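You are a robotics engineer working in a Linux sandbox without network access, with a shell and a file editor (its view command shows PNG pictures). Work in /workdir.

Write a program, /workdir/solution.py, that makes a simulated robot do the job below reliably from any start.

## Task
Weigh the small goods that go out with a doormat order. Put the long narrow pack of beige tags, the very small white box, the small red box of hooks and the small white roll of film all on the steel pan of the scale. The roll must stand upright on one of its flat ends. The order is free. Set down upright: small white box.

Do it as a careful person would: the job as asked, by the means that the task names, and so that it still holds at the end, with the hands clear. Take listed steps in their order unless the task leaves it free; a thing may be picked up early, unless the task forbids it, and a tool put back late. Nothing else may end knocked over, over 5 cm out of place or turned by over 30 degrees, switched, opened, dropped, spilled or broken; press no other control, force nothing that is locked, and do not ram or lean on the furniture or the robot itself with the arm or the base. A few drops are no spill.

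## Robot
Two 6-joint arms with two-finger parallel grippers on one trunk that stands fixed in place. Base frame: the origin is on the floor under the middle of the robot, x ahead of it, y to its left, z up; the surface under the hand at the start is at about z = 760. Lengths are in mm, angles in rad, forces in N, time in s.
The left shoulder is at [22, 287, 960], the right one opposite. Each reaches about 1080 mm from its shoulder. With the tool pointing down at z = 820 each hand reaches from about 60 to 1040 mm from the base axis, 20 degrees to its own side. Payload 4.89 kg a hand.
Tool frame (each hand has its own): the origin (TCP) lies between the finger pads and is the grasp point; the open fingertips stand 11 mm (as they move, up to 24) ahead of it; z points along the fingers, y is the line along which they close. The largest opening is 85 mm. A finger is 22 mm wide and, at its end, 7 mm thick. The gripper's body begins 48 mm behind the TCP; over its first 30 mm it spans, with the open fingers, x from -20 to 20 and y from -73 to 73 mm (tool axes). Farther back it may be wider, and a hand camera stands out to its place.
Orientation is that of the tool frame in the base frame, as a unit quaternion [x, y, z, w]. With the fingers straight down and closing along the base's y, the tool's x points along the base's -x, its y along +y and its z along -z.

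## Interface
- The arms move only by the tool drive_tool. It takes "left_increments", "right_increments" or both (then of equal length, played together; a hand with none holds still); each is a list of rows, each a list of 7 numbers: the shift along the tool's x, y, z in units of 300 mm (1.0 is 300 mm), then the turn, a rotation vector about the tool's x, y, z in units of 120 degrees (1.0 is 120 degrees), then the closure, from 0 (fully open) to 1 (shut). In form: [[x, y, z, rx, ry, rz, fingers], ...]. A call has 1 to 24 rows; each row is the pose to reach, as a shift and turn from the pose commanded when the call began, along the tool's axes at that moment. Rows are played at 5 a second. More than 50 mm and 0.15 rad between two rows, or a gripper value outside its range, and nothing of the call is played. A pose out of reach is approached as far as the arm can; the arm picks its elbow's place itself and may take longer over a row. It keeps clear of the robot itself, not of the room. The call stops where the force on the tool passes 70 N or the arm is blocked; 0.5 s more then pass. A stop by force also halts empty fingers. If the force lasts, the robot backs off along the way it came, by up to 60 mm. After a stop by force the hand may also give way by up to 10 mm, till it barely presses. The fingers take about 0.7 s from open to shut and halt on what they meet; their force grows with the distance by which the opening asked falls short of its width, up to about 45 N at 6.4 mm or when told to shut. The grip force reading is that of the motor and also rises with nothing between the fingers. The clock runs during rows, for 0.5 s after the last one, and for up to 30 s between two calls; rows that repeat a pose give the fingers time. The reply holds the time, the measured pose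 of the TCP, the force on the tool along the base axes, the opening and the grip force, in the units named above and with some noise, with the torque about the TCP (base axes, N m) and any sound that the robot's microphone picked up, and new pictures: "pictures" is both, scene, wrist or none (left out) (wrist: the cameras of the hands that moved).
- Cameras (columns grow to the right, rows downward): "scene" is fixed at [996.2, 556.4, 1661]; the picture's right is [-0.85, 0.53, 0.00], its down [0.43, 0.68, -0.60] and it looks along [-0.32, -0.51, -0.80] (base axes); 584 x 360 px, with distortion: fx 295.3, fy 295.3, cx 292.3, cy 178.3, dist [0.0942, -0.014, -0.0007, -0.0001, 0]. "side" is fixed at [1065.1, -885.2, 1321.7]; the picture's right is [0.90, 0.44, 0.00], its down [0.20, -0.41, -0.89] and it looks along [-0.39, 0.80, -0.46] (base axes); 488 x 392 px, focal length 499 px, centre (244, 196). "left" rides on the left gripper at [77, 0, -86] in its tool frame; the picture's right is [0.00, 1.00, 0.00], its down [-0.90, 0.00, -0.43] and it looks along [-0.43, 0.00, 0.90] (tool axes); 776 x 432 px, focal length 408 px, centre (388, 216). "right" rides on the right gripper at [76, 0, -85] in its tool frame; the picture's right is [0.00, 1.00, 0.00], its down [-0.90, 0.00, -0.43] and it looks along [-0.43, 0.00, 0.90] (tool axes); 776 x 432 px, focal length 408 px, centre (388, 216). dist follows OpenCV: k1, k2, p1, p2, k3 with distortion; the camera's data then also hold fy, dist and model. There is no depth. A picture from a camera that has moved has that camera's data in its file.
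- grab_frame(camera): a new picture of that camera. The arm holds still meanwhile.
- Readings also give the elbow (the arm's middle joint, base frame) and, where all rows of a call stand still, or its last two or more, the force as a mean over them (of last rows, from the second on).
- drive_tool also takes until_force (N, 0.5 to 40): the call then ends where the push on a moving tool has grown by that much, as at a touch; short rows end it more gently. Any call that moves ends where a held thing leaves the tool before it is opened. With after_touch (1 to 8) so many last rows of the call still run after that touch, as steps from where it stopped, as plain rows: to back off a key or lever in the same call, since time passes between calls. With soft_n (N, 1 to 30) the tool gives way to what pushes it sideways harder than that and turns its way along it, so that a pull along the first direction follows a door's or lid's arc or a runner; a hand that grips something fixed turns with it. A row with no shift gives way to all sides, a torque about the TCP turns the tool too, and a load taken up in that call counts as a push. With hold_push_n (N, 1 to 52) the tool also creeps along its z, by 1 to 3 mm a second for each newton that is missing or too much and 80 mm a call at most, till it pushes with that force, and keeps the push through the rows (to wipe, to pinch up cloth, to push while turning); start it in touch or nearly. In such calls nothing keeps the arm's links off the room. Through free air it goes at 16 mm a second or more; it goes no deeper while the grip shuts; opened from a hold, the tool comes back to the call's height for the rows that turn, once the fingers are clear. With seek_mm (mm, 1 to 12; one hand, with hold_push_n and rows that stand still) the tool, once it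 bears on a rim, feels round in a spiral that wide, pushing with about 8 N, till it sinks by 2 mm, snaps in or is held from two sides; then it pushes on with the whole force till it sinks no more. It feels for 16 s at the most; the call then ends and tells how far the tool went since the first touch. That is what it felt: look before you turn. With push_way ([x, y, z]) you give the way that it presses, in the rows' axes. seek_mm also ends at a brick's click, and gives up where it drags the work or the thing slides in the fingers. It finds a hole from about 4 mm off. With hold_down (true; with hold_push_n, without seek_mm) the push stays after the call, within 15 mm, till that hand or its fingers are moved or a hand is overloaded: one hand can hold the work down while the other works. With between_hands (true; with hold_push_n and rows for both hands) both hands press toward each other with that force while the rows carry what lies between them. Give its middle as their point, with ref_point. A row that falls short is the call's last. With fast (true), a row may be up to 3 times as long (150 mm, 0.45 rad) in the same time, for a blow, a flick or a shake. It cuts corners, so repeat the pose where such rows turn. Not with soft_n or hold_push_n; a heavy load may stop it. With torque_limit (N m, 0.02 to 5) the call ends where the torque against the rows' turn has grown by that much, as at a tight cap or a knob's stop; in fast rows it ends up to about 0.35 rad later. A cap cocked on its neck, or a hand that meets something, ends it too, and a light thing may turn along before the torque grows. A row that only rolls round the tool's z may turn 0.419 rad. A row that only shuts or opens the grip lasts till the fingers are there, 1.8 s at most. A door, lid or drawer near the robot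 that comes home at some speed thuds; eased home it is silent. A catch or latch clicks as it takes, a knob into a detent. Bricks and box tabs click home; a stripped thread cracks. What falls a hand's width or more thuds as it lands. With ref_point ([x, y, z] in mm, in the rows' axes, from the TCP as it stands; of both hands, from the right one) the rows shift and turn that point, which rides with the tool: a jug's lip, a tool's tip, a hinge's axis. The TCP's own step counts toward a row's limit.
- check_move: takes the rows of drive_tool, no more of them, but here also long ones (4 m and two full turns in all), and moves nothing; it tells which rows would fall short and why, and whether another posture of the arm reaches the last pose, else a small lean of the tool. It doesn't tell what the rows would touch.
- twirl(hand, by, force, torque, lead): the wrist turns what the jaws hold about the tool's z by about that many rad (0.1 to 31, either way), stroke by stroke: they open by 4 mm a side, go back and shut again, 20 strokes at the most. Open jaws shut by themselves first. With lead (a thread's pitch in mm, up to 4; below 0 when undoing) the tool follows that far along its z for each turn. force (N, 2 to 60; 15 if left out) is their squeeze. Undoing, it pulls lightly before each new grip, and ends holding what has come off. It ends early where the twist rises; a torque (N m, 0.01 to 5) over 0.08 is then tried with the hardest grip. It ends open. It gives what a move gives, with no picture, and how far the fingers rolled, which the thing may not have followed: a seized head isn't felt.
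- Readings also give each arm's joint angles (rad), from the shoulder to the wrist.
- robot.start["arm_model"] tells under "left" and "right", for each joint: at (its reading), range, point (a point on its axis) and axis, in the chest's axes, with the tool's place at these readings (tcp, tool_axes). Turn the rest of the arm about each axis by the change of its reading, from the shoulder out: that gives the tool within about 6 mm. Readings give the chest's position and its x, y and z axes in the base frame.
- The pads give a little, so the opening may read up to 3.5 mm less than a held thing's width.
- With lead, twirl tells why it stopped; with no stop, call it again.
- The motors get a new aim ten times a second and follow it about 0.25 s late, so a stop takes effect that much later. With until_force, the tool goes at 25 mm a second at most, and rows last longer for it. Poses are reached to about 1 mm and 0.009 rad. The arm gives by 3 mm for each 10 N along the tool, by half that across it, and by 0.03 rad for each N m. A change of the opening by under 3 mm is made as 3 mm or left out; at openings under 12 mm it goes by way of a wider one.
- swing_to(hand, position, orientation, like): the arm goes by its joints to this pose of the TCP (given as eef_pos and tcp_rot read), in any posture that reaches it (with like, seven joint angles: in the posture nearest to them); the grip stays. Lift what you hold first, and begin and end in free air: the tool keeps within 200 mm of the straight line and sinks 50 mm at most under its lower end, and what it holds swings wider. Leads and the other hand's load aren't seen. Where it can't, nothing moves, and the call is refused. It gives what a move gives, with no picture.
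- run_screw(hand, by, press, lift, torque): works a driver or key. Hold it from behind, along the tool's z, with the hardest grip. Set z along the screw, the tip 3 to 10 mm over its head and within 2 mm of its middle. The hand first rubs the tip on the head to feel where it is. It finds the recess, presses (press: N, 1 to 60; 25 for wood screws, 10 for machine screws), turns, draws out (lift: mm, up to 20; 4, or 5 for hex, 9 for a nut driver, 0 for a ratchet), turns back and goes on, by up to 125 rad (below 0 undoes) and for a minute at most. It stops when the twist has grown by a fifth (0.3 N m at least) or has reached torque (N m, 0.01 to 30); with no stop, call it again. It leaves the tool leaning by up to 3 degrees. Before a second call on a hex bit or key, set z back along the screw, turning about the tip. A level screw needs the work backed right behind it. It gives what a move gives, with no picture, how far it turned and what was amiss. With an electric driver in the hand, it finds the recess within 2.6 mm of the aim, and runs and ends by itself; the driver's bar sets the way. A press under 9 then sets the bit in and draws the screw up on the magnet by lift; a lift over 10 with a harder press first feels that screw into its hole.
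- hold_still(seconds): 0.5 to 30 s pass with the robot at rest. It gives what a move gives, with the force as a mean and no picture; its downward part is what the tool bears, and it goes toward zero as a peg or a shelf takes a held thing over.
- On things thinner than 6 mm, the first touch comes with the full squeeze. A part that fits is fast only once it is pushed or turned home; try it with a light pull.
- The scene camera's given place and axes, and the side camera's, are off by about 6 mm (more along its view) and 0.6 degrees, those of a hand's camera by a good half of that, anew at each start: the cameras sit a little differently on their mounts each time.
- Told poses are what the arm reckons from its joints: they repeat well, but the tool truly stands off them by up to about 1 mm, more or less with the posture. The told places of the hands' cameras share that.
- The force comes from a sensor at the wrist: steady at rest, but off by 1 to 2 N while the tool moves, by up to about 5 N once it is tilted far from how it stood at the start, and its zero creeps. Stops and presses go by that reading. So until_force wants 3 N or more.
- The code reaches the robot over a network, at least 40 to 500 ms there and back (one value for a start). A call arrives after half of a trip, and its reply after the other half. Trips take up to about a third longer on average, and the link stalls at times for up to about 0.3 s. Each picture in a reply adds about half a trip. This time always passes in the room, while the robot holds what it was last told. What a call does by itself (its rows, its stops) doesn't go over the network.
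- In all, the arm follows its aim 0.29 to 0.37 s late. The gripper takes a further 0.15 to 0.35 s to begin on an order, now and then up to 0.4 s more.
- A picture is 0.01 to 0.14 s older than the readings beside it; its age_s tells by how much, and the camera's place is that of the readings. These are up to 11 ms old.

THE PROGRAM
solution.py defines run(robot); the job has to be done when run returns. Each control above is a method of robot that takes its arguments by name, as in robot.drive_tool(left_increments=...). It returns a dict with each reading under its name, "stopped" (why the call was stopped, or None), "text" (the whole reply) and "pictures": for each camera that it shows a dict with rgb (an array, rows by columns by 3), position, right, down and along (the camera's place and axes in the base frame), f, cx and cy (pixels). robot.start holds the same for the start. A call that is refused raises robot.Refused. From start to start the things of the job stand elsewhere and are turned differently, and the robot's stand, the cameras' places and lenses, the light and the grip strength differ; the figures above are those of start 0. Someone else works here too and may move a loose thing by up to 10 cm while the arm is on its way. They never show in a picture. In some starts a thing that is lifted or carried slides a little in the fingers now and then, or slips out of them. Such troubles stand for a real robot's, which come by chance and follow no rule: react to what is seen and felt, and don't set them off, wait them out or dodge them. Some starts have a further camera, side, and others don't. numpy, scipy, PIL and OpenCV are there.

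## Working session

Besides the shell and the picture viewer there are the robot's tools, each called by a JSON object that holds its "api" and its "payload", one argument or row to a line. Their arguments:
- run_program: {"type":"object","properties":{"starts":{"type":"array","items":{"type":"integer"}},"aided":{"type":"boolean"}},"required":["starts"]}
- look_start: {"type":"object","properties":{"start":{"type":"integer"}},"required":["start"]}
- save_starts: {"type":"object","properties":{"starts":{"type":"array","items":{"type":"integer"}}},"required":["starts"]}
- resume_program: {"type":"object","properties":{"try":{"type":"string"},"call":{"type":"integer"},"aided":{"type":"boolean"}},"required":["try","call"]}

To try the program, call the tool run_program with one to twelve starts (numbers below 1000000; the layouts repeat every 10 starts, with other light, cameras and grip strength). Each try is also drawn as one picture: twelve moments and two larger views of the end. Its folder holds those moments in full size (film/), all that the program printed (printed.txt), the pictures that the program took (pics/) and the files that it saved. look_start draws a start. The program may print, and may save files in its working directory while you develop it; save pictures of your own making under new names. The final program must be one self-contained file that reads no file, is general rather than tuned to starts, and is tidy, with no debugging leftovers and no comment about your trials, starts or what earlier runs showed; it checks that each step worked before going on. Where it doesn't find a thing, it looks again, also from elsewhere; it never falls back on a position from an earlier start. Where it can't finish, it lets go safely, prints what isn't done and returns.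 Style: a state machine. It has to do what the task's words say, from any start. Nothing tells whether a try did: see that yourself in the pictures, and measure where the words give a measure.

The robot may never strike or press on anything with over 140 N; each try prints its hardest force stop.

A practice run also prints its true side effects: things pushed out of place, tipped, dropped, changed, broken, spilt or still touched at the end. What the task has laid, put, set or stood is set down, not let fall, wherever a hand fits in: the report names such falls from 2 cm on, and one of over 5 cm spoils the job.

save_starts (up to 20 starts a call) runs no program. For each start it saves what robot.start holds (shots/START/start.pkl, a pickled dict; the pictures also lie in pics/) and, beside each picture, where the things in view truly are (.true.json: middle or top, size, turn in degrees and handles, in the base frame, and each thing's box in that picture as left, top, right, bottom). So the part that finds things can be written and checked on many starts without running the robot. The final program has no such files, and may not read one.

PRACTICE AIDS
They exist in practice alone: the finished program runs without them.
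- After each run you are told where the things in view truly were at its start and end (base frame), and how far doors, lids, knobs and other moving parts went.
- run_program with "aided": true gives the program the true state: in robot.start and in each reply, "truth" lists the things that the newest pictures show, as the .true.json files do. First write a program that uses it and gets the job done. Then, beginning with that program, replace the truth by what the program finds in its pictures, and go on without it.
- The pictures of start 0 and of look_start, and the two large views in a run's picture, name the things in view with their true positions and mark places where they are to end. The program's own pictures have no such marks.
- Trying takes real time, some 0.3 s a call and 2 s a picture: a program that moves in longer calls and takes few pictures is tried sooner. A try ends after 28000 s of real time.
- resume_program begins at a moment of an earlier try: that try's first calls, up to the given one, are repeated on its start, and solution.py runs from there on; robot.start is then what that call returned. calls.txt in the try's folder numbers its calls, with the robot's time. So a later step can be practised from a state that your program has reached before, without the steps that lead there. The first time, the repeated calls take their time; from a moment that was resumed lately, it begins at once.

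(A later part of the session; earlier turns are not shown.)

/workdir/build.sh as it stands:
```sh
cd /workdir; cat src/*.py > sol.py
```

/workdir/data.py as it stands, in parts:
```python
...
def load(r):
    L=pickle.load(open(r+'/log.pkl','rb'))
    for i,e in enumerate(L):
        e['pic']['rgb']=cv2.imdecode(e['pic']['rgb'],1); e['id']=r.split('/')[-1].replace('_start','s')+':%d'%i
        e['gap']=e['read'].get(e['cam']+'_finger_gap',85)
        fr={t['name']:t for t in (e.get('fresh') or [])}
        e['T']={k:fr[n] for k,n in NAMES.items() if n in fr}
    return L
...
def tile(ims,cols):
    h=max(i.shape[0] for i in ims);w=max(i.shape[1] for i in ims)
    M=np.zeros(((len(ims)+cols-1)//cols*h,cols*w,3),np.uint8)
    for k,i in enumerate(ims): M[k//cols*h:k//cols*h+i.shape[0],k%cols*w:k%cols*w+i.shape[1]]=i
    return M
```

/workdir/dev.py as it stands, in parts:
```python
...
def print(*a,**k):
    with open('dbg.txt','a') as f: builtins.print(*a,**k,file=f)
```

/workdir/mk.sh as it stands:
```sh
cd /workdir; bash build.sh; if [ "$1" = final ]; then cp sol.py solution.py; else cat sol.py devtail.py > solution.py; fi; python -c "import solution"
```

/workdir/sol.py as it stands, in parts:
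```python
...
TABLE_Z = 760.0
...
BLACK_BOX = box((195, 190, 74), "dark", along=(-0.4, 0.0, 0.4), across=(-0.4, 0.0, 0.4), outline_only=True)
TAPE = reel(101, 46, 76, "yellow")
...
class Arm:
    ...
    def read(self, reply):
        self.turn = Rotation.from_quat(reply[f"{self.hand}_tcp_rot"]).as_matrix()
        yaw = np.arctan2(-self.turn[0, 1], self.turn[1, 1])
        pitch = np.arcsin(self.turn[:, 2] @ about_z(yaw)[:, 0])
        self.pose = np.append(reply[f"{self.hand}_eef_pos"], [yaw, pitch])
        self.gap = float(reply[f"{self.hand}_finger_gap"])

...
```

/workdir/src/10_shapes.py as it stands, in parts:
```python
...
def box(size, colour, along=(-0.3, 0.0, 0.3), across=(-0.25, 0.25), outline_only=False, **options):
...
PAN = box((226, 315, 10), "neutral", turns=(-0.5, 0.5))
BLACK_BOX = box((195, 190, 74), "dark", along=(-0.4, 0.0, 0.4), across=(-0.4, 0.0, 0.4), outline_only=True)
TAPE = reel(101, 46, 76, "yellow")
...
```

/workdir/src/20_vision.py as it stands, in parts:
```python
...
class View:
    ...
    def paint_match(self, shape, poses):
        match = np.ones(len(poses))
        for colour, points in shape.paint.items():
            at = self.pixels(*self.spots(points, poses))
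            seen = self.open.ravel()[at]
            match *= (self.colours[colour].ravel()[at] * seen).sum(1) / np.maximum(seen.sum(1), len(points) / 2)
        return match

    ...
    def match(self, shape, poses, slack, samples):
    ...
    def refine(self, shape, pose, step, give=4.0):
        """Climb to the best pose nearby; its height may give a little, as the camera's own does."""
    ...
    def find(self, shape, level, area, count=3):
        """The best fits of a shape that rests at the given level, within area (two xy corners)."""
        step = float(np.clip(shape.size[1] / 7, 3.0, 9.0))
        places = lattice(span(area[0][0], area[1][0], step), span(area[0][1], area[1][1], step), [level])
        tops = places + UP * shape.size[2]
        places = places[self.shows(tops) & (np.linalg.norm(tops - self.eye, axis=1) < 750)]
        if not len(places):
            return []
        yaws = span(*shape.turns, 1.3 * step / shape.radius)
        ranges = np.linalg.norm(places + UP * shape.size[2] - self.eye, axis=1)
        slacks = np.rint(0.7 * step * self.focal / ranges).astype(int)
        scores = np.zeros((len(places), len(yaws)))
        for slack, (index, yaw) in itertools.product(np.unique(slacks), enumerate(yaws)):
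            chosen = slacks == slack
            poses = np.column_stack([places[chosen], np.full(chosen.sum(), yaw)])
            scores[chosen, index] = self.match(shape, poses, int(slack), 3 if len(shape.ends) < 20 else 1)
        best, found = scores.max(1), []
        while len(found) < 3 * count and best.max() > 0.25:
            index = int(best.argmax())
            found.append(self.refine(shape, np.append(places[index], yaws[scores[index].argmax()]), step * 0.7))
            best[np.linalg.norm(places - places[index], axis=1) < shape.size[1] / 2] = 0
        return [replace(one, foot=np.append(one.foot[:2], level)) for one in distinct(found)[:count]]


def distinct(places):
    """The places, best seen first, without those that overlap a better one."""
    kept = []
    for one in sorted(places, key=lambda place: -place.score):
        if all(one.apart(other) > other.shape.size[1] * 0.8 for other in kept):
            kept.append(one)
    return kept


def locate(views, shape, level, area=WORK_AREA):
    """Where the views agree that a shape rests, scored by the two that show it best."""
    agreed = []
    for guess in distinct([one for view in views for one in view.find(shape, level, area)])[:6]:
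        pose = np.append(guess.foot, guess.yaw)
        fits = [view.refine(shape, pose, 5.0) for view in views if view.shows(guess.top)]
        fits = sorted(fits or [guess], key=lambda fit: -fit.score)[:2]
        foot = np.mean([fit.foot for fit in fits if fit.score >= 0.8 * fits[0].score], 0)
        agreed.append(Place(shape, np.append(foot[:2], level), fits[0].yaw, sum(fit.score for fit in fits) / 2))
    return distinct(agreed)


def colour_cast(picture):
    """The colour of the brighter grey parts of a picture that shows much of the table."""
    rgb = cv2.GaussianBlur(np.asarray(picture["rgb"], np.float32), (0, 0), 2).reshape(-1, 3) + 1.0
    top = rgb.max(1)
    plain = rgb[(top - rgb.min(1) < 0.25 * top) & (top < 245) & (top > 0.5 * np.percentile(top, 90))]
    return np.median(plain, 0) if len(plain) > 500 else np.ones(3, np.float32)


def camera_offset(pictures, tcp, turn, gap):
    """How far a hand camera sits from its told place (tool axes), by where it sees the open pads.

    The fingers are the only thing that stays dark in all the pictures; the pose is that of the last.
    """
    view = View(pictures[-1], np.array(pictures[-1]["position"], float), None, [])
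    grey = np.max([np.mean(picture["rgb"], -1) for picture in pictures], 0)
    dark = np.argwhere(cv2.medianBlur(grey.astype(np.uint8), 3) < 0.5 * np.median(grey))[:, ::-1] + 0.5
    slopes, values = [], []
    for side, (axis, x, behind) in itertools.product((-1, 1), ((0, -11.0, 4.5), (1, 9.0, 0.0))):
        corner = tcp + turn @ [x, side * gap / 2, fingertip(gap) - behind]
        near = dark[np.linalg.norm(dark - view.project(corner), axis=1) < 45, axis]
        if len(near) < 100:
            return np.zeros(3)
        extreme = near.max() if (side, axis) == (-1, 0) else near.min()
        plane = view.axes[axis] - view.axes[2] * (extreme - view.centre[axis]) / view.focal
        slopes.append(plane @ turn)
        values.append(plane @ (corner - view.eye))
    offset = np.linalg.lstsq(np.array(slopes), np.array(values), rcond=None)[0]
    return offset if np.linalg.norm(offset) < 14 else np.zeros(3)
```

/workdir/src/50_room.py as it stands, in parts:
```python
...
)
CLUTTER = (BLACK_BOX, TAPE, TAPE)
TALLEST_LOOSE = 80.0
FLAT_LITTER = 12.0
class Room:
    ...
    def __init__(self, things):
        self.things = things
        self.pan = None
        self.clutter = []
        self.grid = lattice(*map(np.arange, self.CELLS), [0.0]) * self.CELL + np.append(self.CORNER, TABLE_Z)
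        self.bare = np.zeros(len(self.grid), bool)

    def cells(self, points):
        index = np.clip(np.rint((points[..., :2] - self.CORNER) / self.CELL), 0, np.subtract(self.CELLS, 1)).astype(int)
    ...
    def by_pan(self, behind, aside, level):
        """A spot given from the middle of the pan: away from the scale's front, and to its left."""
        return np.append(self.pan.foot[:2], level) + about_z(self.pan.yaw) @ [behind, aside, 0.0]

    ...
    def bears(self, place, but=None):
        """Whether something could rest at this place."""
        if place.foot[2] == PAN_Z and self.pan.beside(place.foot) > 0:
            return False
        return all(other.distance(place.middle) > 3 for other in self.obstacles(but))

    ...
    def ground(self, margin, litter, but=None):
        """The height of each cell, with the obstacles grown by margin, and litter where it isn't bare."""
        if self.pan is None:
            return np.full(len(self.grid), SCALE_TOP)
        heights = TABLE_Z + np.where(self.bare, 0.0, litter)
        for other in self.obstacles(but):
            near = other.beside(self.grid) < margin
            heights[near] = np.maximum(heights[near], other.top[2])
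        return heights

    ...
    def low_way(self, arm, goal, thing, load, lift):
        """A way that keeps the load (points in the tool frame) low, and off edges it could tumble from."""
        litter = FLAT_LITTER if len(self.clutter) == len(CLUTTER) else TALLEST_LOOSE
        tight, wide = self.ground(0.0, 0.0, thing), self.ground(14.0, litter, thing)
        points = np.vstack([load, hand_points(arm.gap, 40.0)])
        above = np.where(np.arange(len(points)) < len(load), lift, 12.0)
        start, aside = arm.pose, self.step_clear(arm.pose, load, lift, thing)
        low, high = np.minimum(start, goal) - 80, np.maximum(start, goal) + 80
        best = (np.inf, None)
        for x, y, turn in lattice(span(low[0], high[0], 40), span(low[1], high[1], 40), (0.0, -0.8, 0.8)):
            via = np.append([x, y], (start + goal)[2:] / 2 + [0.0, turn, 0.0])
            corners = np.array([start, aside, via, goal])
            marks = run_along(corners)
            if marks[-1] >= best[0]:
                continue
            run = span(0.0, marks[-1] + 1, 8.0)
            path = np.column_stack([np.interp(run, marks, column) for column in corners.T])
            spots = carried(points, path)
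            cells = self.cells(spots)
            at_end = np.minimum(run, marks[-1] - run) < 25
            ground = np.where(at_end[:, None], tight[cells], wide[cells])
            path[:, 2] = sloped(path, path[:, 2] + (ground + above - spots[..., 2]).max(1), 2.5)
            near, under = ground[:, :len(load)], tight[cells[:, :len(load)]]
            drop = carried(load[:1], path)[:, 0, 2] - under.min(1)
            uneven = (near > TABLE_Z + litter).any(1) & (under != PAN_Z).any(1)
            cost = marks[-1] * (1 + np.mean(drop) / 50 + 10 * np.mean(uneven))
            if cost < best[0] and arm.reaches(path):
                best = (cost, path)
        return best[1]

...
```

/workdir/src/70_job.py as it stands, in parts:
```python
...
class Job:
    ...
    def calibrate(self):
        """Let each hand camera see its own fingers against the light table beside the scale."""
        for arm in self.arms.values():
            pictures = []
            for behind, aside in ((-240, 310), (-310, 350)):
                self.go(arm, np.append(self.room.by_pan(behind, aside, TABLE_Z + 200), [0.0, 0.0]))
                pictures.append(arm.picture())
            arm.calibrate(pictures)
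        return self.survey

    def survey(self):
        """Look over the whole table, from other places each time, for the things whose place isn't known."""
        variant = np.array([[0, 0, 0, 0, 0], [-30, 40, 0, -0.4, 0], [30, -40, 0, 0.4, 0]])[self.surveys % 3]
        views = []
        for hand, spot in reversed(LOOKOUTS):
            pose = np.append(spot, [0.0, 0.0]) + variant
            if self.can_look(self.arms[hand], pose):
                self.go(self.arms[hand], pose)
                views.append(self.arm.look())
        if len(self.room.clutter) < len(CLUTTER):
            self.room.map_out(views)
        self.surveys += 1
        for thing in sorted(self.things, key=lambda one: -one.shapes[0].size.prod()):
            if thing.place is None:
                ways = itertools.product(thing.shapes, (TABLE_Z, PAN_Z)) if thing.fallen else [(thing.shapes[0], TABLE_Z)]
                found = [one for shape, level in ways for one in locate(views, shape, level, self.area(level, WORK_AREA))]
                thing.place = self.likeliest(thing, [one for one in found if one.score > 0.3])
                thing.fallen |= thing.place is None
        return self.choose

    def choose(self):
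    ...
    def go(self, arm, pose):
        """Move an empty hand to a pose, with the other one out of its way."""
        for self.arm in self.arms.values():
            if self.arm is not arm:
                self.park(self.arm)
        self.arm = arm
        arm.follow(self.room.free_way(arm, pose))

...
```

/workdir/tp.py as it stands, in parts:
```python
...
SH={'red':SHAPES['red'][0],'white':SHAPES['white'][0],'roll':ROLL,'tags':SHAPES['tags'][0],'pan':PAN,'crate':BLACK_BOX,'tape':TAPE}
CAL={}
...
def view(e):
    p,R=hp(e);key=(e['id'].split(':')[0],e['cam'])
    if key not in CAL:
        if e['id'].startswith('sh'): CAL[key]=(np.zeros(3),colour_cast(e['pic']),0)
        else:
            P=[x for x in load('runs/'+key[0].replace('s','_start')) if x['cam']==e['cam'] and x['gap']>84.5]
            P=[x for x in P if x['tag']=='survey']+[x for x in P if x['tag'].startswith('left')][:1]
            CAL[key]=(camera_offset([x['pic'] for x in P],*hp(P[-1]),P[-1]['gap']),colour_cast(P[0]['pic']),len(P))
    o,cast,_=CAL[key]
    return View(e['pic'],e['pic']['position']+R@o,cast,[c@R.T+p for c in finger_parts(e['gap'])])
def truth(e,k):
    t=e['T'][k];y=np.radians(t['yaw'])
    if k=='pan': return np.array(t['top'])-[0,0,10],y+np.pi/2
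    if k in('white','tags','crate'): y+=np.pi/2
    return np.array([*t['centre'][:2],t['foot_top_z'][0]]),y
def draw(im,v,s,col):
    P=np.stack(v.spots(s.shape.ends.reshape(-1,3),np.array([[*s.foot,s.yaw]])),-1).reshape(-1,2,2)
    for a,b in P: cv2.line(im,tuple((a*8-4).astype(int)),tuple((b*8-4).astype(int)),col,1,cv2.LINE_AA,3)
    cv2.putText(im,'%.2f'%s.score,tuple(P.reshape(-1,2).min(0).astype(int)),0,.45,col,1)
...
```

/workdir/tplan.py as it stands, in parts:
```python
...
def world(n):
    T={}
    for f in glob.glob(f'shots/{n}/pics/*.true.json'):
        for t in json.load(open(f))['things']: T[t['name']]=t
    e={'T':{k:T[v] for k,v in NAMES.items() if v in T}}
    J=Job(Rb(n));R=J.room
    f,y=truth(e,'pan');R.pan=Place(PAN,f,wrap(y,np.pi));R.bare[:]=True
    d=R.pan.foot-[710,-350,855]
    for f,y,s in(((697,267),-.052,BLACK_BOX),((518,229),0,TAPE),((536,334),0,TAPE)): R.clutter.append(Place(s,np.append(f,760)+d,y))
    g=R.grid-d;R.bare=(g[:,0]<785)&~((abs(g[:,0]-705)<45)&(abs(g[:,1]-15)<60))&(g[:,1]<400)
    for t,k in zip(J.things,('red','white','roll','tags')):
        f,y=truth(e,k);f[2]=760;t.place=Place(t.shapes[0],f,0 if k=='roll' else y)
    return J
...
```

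View /workdir/v/a.png

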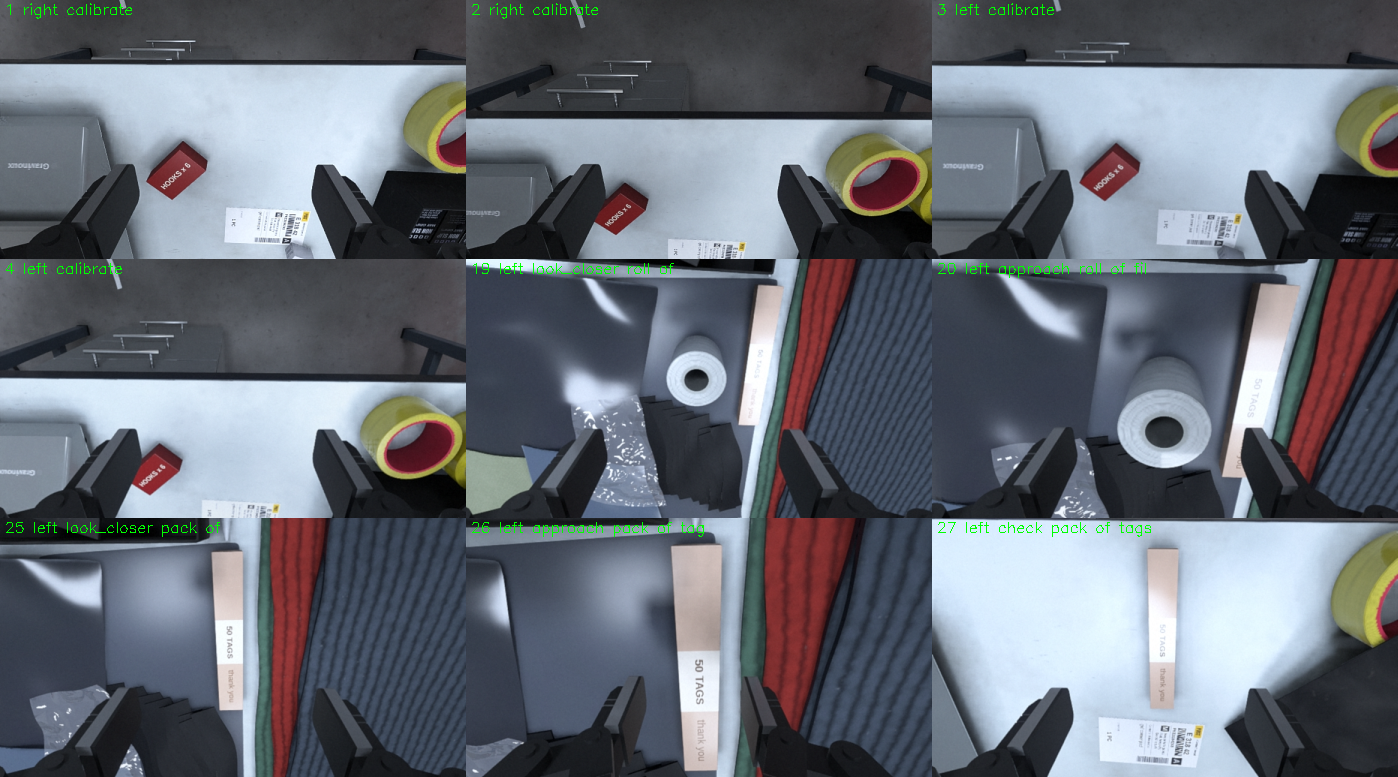

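```bash
cd /workdir && for r in runs/008*; do grep -h "195x190" $r/dbg.txt; python - $r <<'E'
from data import *
import sys
L=load(sys.argv[1]);print([ (e['T']['crate']['centre'],e['T']['crate']['yaw']) for e in L if 'crate' in e['T']][::40], [ (e['T']['crate']['centre'],e['T']['crate']['yaw']) for e in L if 'crate' in e['T']][-1])
E
done; sed -n 110,116p runs/008_start11/calls.txt | cut -c1-600; ls runs/008_start11 runs/008_start11/film
```

```text
    195x190x74 [698 202 760] y-4 s0.62
[([697.0, 167.0, 797.0], -93.0)] ([683.0, 210.0, 804.0], -106.0)
[([597.0, 267.0, 797.0], -93.0)] ([594.0, 269.0, 797.0], -91.0)
    195x190x74 [648 218 760] y-3 s0.83
[([647.0, 217.0, 797.0], -93.0)] ([647.0, 217.0, 797.0], -93.0)
    195x190x74 [699 216 760] y-3 s0.89
[([697.0, 217.0, 797.0], -93.0)] ([697.0, 217.0, 797.0], -93.0)
    195x190x74 [646 168 760] y-3 s0.88
[([647.0, 167.0, 797.0], -93.0)] ([647.0, 167.0, 797.0], -93.0)
    195x190x74 [702 168 760] y88 s0.81
[([697.0, 167.0, 797.0], -93.0)] ([697.0, 167.0, 797.0], -93.0)
110 279.1 s drive_tool
111 281.7 s drive_tool
112 283.5 s drive_tool
113 292.1 s drive_tool
114 297.3 s drive_tool
115 298.8 s drive_tool
116 303.3 s drive_tool
runs/008_start11:
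calls.txt
dbg.txt
film
film.png
log.pkl
pics
printed.txt
solution.py

runs/008_start11/film:
00_0s.png
01_20s.png
02_37s.png
03_82s.png
04_100s.png
05_128s.png
06_145s.png
07_179s.png
08_213s.png
09_253s.png
10_309s.png
11_364s.png
```

```bash
cd /workdir && python - <<'E'
s=open('tp.py').read()
a=s.index("            P=[x for x in load(");b=s.index("            CAL[key]=(camera_offset")
s=s[:a]+'''            P=[x for x in load('runs/'+key[0].replace('s','_start')) if x['cam']==e['cam'] and x['gap']>84.5]
            P=[x for x in P if x['tag'].startswith('calib')] or [x for x in P if x['tag']=='survey']+[x for x in P if x['tag'].startswith('left')][:1]
'''+s[b:]
s=s.replace("colour_cast(P[0]['pic']),len(P)","colour_cast(P[-1]['pic']),len(P)")
open('tp.py','w').write(s)
E
cat > tk.py <<'E'
from tp import *
ims=[]
for r in sys.argv[1:]:
    L=load(r);T=[truth(e,'crate') for e in L if 'crate' in e['T']][0];print(r[-3:],end=' ')
    for e in L:
        if e['tag'].startswith(('survey','calib')):
            v=view(e);f=v.refine(BLACK_BOX,np.append(T[0],T[1]),2.);print('%.2f(%.2f)'%(f.score,v.paint_match(BLACK_BOX,np.append(T[0],T[1])[None])[0]),end=' ')
            if e['tag'].startswith('survey') and len(ims)<12:
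                im=e['pic']['rgb'][:,:,::-1].copy();draw(im,v,f,(0,255,0));ims.append(cv2.resize(im,None,fx=.66,fy=.66))
    print()
cv2.imwrite('v/a.png',tile(ims,3))
E
python tk.py runs/008_start11 runs/008_start16 runs/008_start{9,4,8,17} runs/007_start2
```

```text
t11 0.00(0.22) 0.00(0.00) 0.00(0.22) 0.00(0.00) 0.91(1.00) 0.87(1.00) 0.41(0.57) 0.83(1.00) 0.64(0.67) 0.00(0.44) 
t16 0.00(0.22) 0.00(0.00) 0.00(0.00) 0.00(0.00) 0.76(0.88) 0.58(1.00) 0.35(0.67) 0.12(0.59) 0.19(0.89) 0.00(0.00) 
rt9 0.00(0.22) 0.00(0.00) 0.00(0.22) 0.00(0.00) 0.91(1.00) 0.92(0.97) 0.44(0.47) 0.85(1.00) 0.43(0.67) 0.48(0.44) 
rt4 0.00(0.22) 0.00(0.00) 0.00(0.22) 0.00(0.00) 0.89(0.94) 0.87(1.00) 0.82(0.92) 0.66(1.00) 0.26(0.67) 0.00(0.22) 
rt8 0.00(0.22) 0.00(0.00) 0.00(0.00) 0.00(0.00) 0.88(1.00) 0.79(1.00) 0.50(0.86) 0.88(1.00) 0.67(0.89) 0.00(0.44) 
t17 0.00(0.00) 0.00(0.00) 0.00(0.22) 0.00(0.00) 0.86(1.00) 0.79(1.00) 0.62(1.00) 0.80(1.00) 0.41(1.00) 0.00(0.00) 
rt2 Traceback (most recent call last):
  File "/workdir/tk.py", line 7, in <module>
    v=view(e);f=v.refine(BLACK_BOX,np.append(T[0],T[1]),2.);print('%.2f(%.2f)'%(f.score,v.paint_match(BLACK_BOX,np.append(T[0],T[1])[None])[0]),end=' ')
  File "/workdir/tp.py", line 18, in view
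    CAL[key]=(camera_offset([x['pic'] for x in P],*hp(P[-1]),P[-1]['gap']),colour_cast(P[-1]['pic']),len(P))
                                                      ~^^^^
IndexError: list index out of range
```

View /workdir/v/a.png

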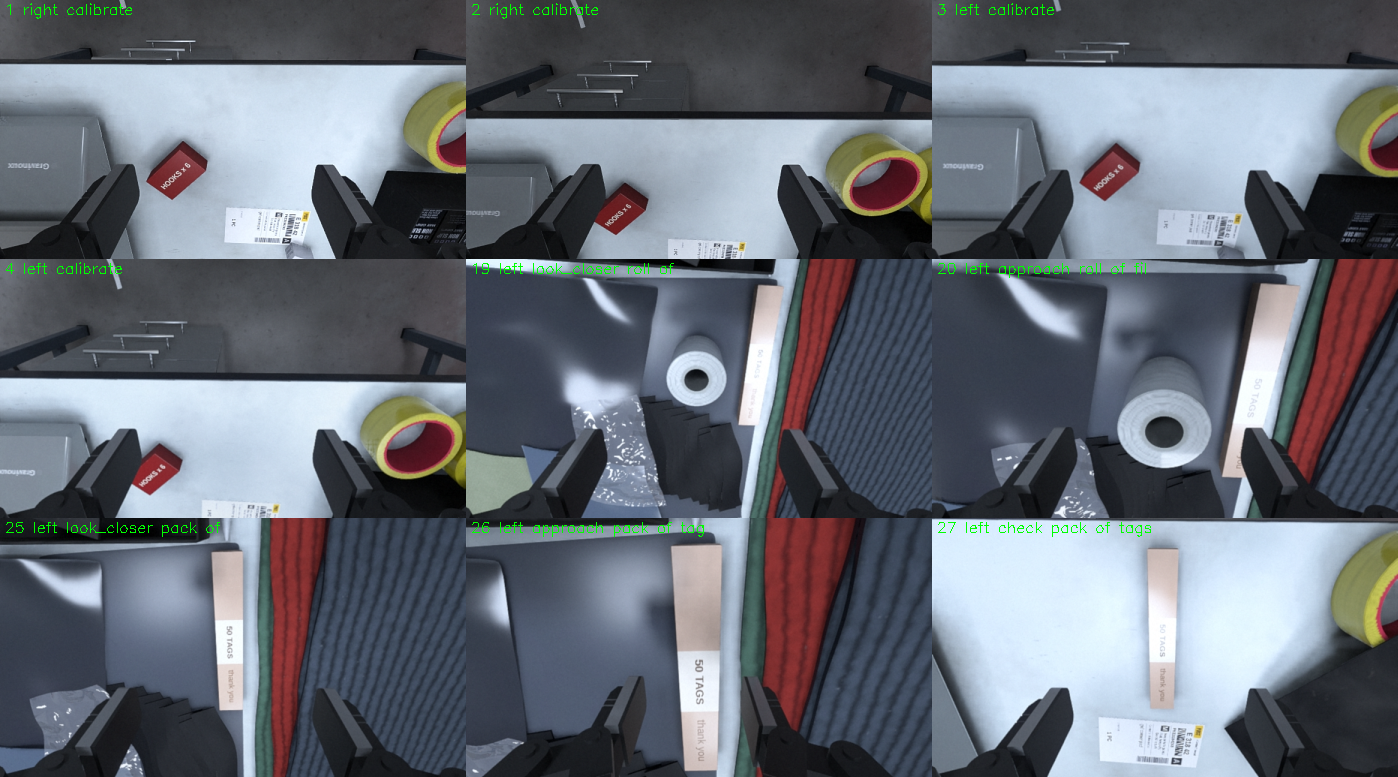

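```bash
cd /workdir && python - <<'E'
s=open('src/20_vision.py').read()
s=s.replace("""            scores[chosen, index] = self.match(shape, poses, int(slack), 3 if len(shape.ends) < 20 else 1)
""","""            scores[chosen, index] = self.match(shape, poses, int(slack), samples)
""")
s=s.replace("""        scores = np.zeros((len(places), len(yaws)))
""","""        samples = int(np.clip(shape.size[1] / 25, 3, 7)) if len(shape.ends) < 20 else 1
        scores = np.zeros((len(places), len(yaws)))
""")
s=s.replace("axis=1) < shape.size[1] / 2] = 0","axis=1) < min(shape.size[1] / 2, 22.0)] = 0")
s=s.replace("""    for guess in distinct([one for view in views for one in view.find(shape, level, area)])[:6]:
""","""    guesses = [one for view in views for one in view.find(shape, level, area)]
    for guess in distinct(guesses, 12.0)[:8]:
""")
s=s.replace('''def distinct(places):
    """The places, best seen first, without those that overlap a better one."""''','''def distinct(places, apart):
    """The places, best seen first, without those that are near a better one."""''')
s=s.replace("> other.shape.size[1] * 0.8 for","> apart for")
s=s.replace("distinct(found)[:count]","distinct(found, 0.8 * shape.size[1])[:count]").replace("return distinct(agreed)","return distinct(agreed, 0.8 * shape.size[1])")
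open('src/20_vision.py','w').write(s)
s=open('src/10_shapes.py').read()
s=s.replace('BLACK_BOX = box((195, 190, 74), "dark", along=(-0.4, 0.0, 0.4), across=(-0.4, 0.0, 0.4), outline_only=True)','BLACK_BOX = box((193, 193, 76), "dark", along=(-0.4, 0.0, 0.4), across=(-0.4, 0.0, 0.4),\n                outline_only=True, turns=(-np.pi / 4, np.pi / 4))')
open('src/10_shapes.py','w').write(s)
s=open('tp.py').read()
s=s.replace("[x for x in P if x['tag']=='survey']+","[x for x in P if x['tag'].startswith('survey')]+")
open('tp.py','w').write(s)
E
cat > tk.py <<'E'
import os;os.environ['OPENBLAS_NUM_THREADS']='1'
from tp import *
from multiprocessing import Pool
def job(r):
    L=load(r);S=[]
    for e in L:
        if e['tag'].startswith('survey'): S.append(e)
        elif S: break
    V=[view(e) for e in S];out=r[-7:]
    for k,ks in(('crate',['crate']),('tape',['tape','tape2'])):
        T=[[truth(e,x) for e in L if x in e['T']][0] for x in ks];t=time.time()
        F=locate(V,SH[k],760)
        out+=' | '+k+' '+' '.join('%.2f(%.0f)'%(f.score,min(np.linalg.norm(f.foot[:2]-x[0][:2]) for x in T)) for f in F[:len(ks)+1])+' %.0fs'%(time.time()-t)
    return out
if __name__=='__main__':
    with Pool(2) as p:
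        for o in p.imap(job,sys.argv[1:]): print(o)
E
python tk.py runs/008* runs/007* runs/00[34]*
```

```text
start11 | crate 0.82(3) 0.31(181) 10s | tape 0.69(8) 0.64(2) 0s
start16 | crate 0.70(3) 0.44(262) 10s | tape 0.83(3) 0.24(2) 0s
start17 | crate 0.82(2) 0.46(290) 10s | tape 0.88(1) 0.54(3) 0.07(86) 0s
_start4 | crate 0.88(1) 0.34(193) 9s | tape 0.88(2) 0.61(1) 0s
_start8 | crate 0.89(1) 0.36(163) 9s | tape 0.77(2) 0.63(4) 0s
_start9 | crate 0.87(3) 0.35(176) 9s | tape 0.72(3) 0.62(1) 0s
_start2 | crate 0.88(3) 0.37(202) 9s | tape 0.73(2) 0.69(3) 1s
_start0 | crate 0.91(6) 0.31(295) 6s | tape 0.90(2) 0.28(2) 0s
_start1 | crate 0.90(5) 0.41(190) 8s | tape 0.77(1) 0.66(1) 0s
_start3 | crate 0.75(7) 0.29(244) 8s | tape 0.88(0) 0.36(4) 0s
start10 | crate 0.82(3) 0.28(294) 8s | tape 0.90(2) 0.28(3) 0s
start11 | crate 0.88(2) 0.31(156) 5s | tape 0.78(5) 0.62(3) 0s
start14 | crate 0.92(3) 0.33(169) 6s | tape 0.77(3) 0.61(4) 0s
start15 | crate 0.81(2) 0.28(199) 8s | tape 0.81(2) 0.57(5) 0s
start16 | crate 0.67(8) 0.38(247) 7s | tape 0.85(5) 0.27(8) 0s
start17 | crate 0.83(2) 0.30(183) 7s | tape 0.82(2) 0.45(2) 0s
_start5 | crate 0.81(3) 0.24(283) 6s | tape 0.82(3) 0.31(7) 0s
_start6 | crate 0.68(2) 0.42(252) 7s | tape 0.89(4) 0.37(8) 0s
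_start7 | crate 0.82(3) 0.31(269) 6s | tape 0.80(2) 0.28(6) 0s
_start8 | crate 0.75(5) 0.39(226) 6s | tape 0.66(2) 0.63(3) 0s
```

```bash
cd /workdir && python - <<'E'
s=open('src/50_room.py').read()
s=s.replace("""CLUTTER = (BLACK_BOX, TAPE, TAPE)
""","""CLUTTER = ((BLACK_BOX, 1, 0.58), (TAPE, 2, 0.2))     # shape, how many there are, the least fit that counts
""")
s=s.replace("""        self.clutter = []
        self.grid =""","""        self.clutter = []
        self.unseen = TALLEST_LOOSE     # the height of the tallest clutter that hasn't been found
        self.grid =""")
s=s.replace("""        self.clutter = []
        for shape in dict.fromkeys(CLUTTER):
            found = [one for one in locate(views, shape, TABLE_Z) if one.score > 0.45 and self.bears(one)]
            self.clutter += found[:CLUTTER.count(shape)]
""","""        self.clutter, self.unseen = [], 0.0
        for shape, count, least in CLUTTER:
            found = [one for one in locate(views, shape, TABLE_Z) if one.score > least and self.bears(one)]
            self.clutter += found[:count]
            self.unseen = max(self.unseen, shape.size[2] * (len(found) < count))
""")
s=s.replace("""        heights = TABLE_Z + np.where(self.bare, 0.0, litter)
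""","""        width = 2 * int(np.ceil(margin / self.CELL)) + 1
        bare = cv2.erode(self.bare.reshape(self.CELLS).astype(np.uint8), np.ones((width, width), np.uint8))
        heights = TABLE_Z + np.where(bare.ravel(), 0.0, litter)
""")
s=s.replace("""        litter = FLAT_LITTER if len(self.clutter) == len(CLUTTER) else TALLEST_LOOSE
        tight, wide = self.ground(0.0, 0.0, thing), self.ground(14.0, litter, thing)
""","""        litter = max(FLAT_LITTER, self.unseen)
        tight, wide = self.ground(0.0, self.unseen, thing), self.ground(14.0, litter, thing)
""")
open('src/50_room.py','w').write(s)
s=open('src/70_job.py').read()
s=s.replace("if len(self.room.clutter) < len(CLUTTER):","if self.room.unseen:")
s=s.replace("""                thing.fallen |= thing.place is None
        return self.choose
""","""                thing.fallen |= thing.place is None
        return self.survey if self.room.unseen and self.surveys == 1 else self.choose
""")
s=s.replace("""for behind, aside in ((-240, 310), (-310, 350)):
                self.go(arm, np.append(self.room.by_pan(behind, aside, TABLE_Z + 200), [0.0, 0.0]))""","""for behind, aside in ((-150, 330), (-220, 360)):
                self.go(arm, np.append(self.room.by_pan(behind, aside, TABLE_Z + 140), [0.0, 0.0]))""")
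open('src/70_job.py','w').write(s)
s=open('src/20_vision.py').read()
s=s.replace("< 0.5 * np.median(grey))","< 0.66 * np.median(grey))")
open('src/20_vision.py','w').write(s)
E
sed -i 's/R.bare\[:\]=True/R.bare[:]=True;R.unseen=0./' tplan.py; bash mk.sh; python - <<'E'
from tp import *
for r in sorted(glob.glob('runs/008*')):
    L=load(r)
    for h in('right','left'):
        view([e for e in L if e['cam']==h][0])
print({k:v[0].round(1) for k,v in CAL.items()})
E
grep -h "^    \[array" runs/008*/dbg.txt
```

```text
{('008s11', 'right'): array([0., 0., 0.]), ('008s11', 'left'): array([0., 0., 0.]), ('008s16', 'right'): array([-0.7,  1.7,  4.4]), ('008s16', 'left'): array([ 0.1, -4.4,  0.1]), ('008s17', 'right'): array([-0.3, -1.3, -4. ]), ('008s17', 'left'): array([ 1.9, -2.1,  4.6]), ('008s4', 'right'): array([-2.1, -0.8,  0.4]), ('008s4', 'left'): array([ 3. ,  0.6, -4.7]), ('008s8', 'right'): array([ 2.9, -2.7, -4. ]), ('008s8', 'left'): array([ 2.6, -2. , -4.1]), ('008s9', 'right'): array([5.1, 4.6, 2.8]), ('008s9', 'left'): array([0.9, 0.9, 2.4])}
    [array([0., 0., 0.]), array([0., 0., 0.])]
    [array([-0.8,  1.6,  4.7]), array([ 0.2, -4.5,  0.6])]
    [array([-0.3, -1.3, -4. ]), array([ 1.8, -2.3,  4.9])]
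    [array([-2. , -0.8,  0.4]), array([ 3.1,  0.6, -4.6])]
    [array([ 2.9, -2.7, -4. ]), array([ 2.6, -2. , -4.1])]
    [array([4.8, 4.5, 3.1]), array([1. , 0.9, 2.5])]
```

```bash
cd /workdir && ls && wc -l src/*.py && cat mk.sh build.sh devtail.py ds.sh
```

```text
__pycache__
build.sh
crops.py
data.py
dev.py
devtail.py
ds.sh
ev.py
explore1.py
geo.py
kin.py
lsheet.py
mk.sh
mont.py
pics
runs
sheet.py
shots
sol.py
solution.py
src
start0
t2.py
tab.py
tb.py
tc.py
tc2.py
te.out
te.pkl
te.py
tf.py
tk.py
tp.py
tplan.py
tq.py
tv.py
v
   56 src/00_head.py
  128 src/10_shapes.py
  245 src/20_vision.py
   55 src/30_hand.py
  107 src/40_arm.py
  145 src/50_room.py
  167 src/60_plan.py
  330 src/70_job.py
 1233 total
cd /workdir; bash build.sh; if [ "$1" = final ]; then cp sol.py solution.py; else cat sol.py devtail.py > solution.py; fi; python -c "import solution"
cd /workdir; cat src/*.py > sol.py


# ======== development wrapper (not part of the final program)
import pickle as _pk, time as _t, traceback as _tb
def _say(*a):
    with open('dbg.txt','a') as f: print(*a,file=f)
class _Spy:
    def __init__(s,r): s.r=r; s.start=r.start; s.Refused=r.Refused; s.log=[]; s.truth={}; s.clock=0; s.state='start'; s.n=0; s.last=dict(r.start)
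    def note(s,rep):
        s.n+=1; s.last.update(rep); s.clock=s.last['clock']
        for t in (rep.get('truth') or []): s.truth[t['name']]=t
    def drive_tool(s,**k):
        try: rep=s.r.drive_tool(**k)
        except s.r.Refused as e: _say('   REFUSED',e); raise
        s.note(rep); h='left' if 'left_increments' in k else 'right'
        if rep['stopped']: _say('   stop#%d'%s.n,rep['stopped'][:90],np.round(rep[h+'_eef_pos']),rep[h+'_finger_gap'],rep[h+'_force'])
        return rep
    def grab_frame(s,camera):
        rep=s.r.grab_frame(camera=camera); s.note(rep)
        pic=dict(rep['pictures'][camera]); pic['rgb']=cv2.imencode('.png',pic['rgb'])[1]
        s.log.append(dict(tag=s.state,cam=camera,pic=pic,truth=dict(s.truth),fresh=rep.get('truth'),read={k:v for k,v in s.last.items() if k.startswith(('left','right','clock'))}))
        return rep
_N={'red':'red box of hooks','small':'small white box','roll':'white film roll','pack':'pack of kraft tags'}
def _pl(p): return 'None' if p is None else '%s %s y%.0f s%.2f'%('x'.join('%d'%v for v in p.shape.size),np.round(p.foot).astype(int),np.degrees(wrap(p.yaw,np.pi)),p.score)
def _wrap(name):
    f=getattr(Job,name)
    def g(self):
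        spy=self.robot; t0=_t.process_time(); spy.state=name+' '+(self.thing.name if self.thing else '')
        try: nxt=f(self)
        except (Slipped,Stuck) as e: _say('%6.1f #%d p%d %s RAISED %r'%(spy.clock,spy.n,len(spy.log),name,e)); raise
        th=self.thing; x=''
        if name=='survey':
            x='\n    '.join(['pan '+_pl(self.room.pan)]+[_pl(c) for c in self.room.clutter]+[t.name+' '+_pl(t.place) for t in self.things]+[str([a.offset.round(1) for a in self.arms.values()])])
        elif th and name in('look_closer','approach','check'):
            T=spy.truth.get(_N[th.name.split()[0]]); x=th.name.split()[0]+' '+_pl(th.place)
            if T and th.place: x+=' err %s tilt %s'%(np.round(th.place.middle-T['centre']).astype(int),T['tilt'])
            if name=='look_closer' and self.grasp and th.place: G=self.grasp; x+=' | %s yaw %.0f p %.2f w %d sh %.0f op %d%s'%(self.arm.hand,np.degrees(G.pose(th.place)[3]),G.pitch,G.width,G.shift,G.opening,' TIP' if G.tipped else '')
        elif name=='pick_up': x='gap %.1f'%self.arm.gap
        elif name=='carry': x='to '+_pl(self.goal)
        if name not in('choose_goals',) and not (name=='choose' and nxt.__name__=='look_closer'):
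            _say('%6.1f #%d p%d %s>%s (%.0fs) %s'%(spy.clock,spy.n,len(spy.log),name,nxt.__name__ if nxt else None,_t.process_time()-t0,x))
        return nxt
    g.__name__=name; setattr(Job,name,g)
for _n in 'find_scale calibrate survey choose look_closer approach pick_up tip_up choose_goals carry set_down let_go lost_hold check back_off verify finish'.split(): _wrap(_n)
def run(robot):
    spy=_Spy(robot)
    try: Job(spy).run()
    except Exception: _say(_tb.format_exc()); raise
    finally: _pk.dump(spy.log,open('log.pkl','wb'))
# compact digest of a try's log: survey, oddities only
for r in "$@"; do echo "== $r $(cat $r/printed.txt | tail -2)"; python - $r/dbg.txt <<'P'
import sys,re
L=open(sys.argv[1]).read().split('\n');errs=[];sc=[]
for i,l in enumerate(L):
    m=re.search(r's(\d\.\d\d)(?: err \[(.*?)\] tilt (\S+))?',l)
    normal=re.search(r'find_scale>calibrate|calibrate>survey|look_closer>approach|approach>pick_up|pick_up>choose_goals|carry>set_down|set_down>check|check>choose|choose>verify|verify>finish|finish>None|changed by as much',l)
    odd=not normal
    if normal and m and re.search('look_closer|approach>|check>',l):
        if float(m[1])<.75 or (m[2] and (max(abs(int(v)) for v in m[2].split())>4 or float(m[3])>3)): odd=True
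        if 'look_closer' in l and (' p 0.00' not in l or 'TIP' in l): odd=True
    if 'None' in l and 'finish>None' not in l: odd=True
    if l.startswith('    ') and m and float(m[1])>.6 and not l.startswith('    pan'): odd=False
    if odd and l.strip(): print(re.sub(r'\s+',' ',l).replace('; the commanded pose is now the me','')[:150])
P
done
```

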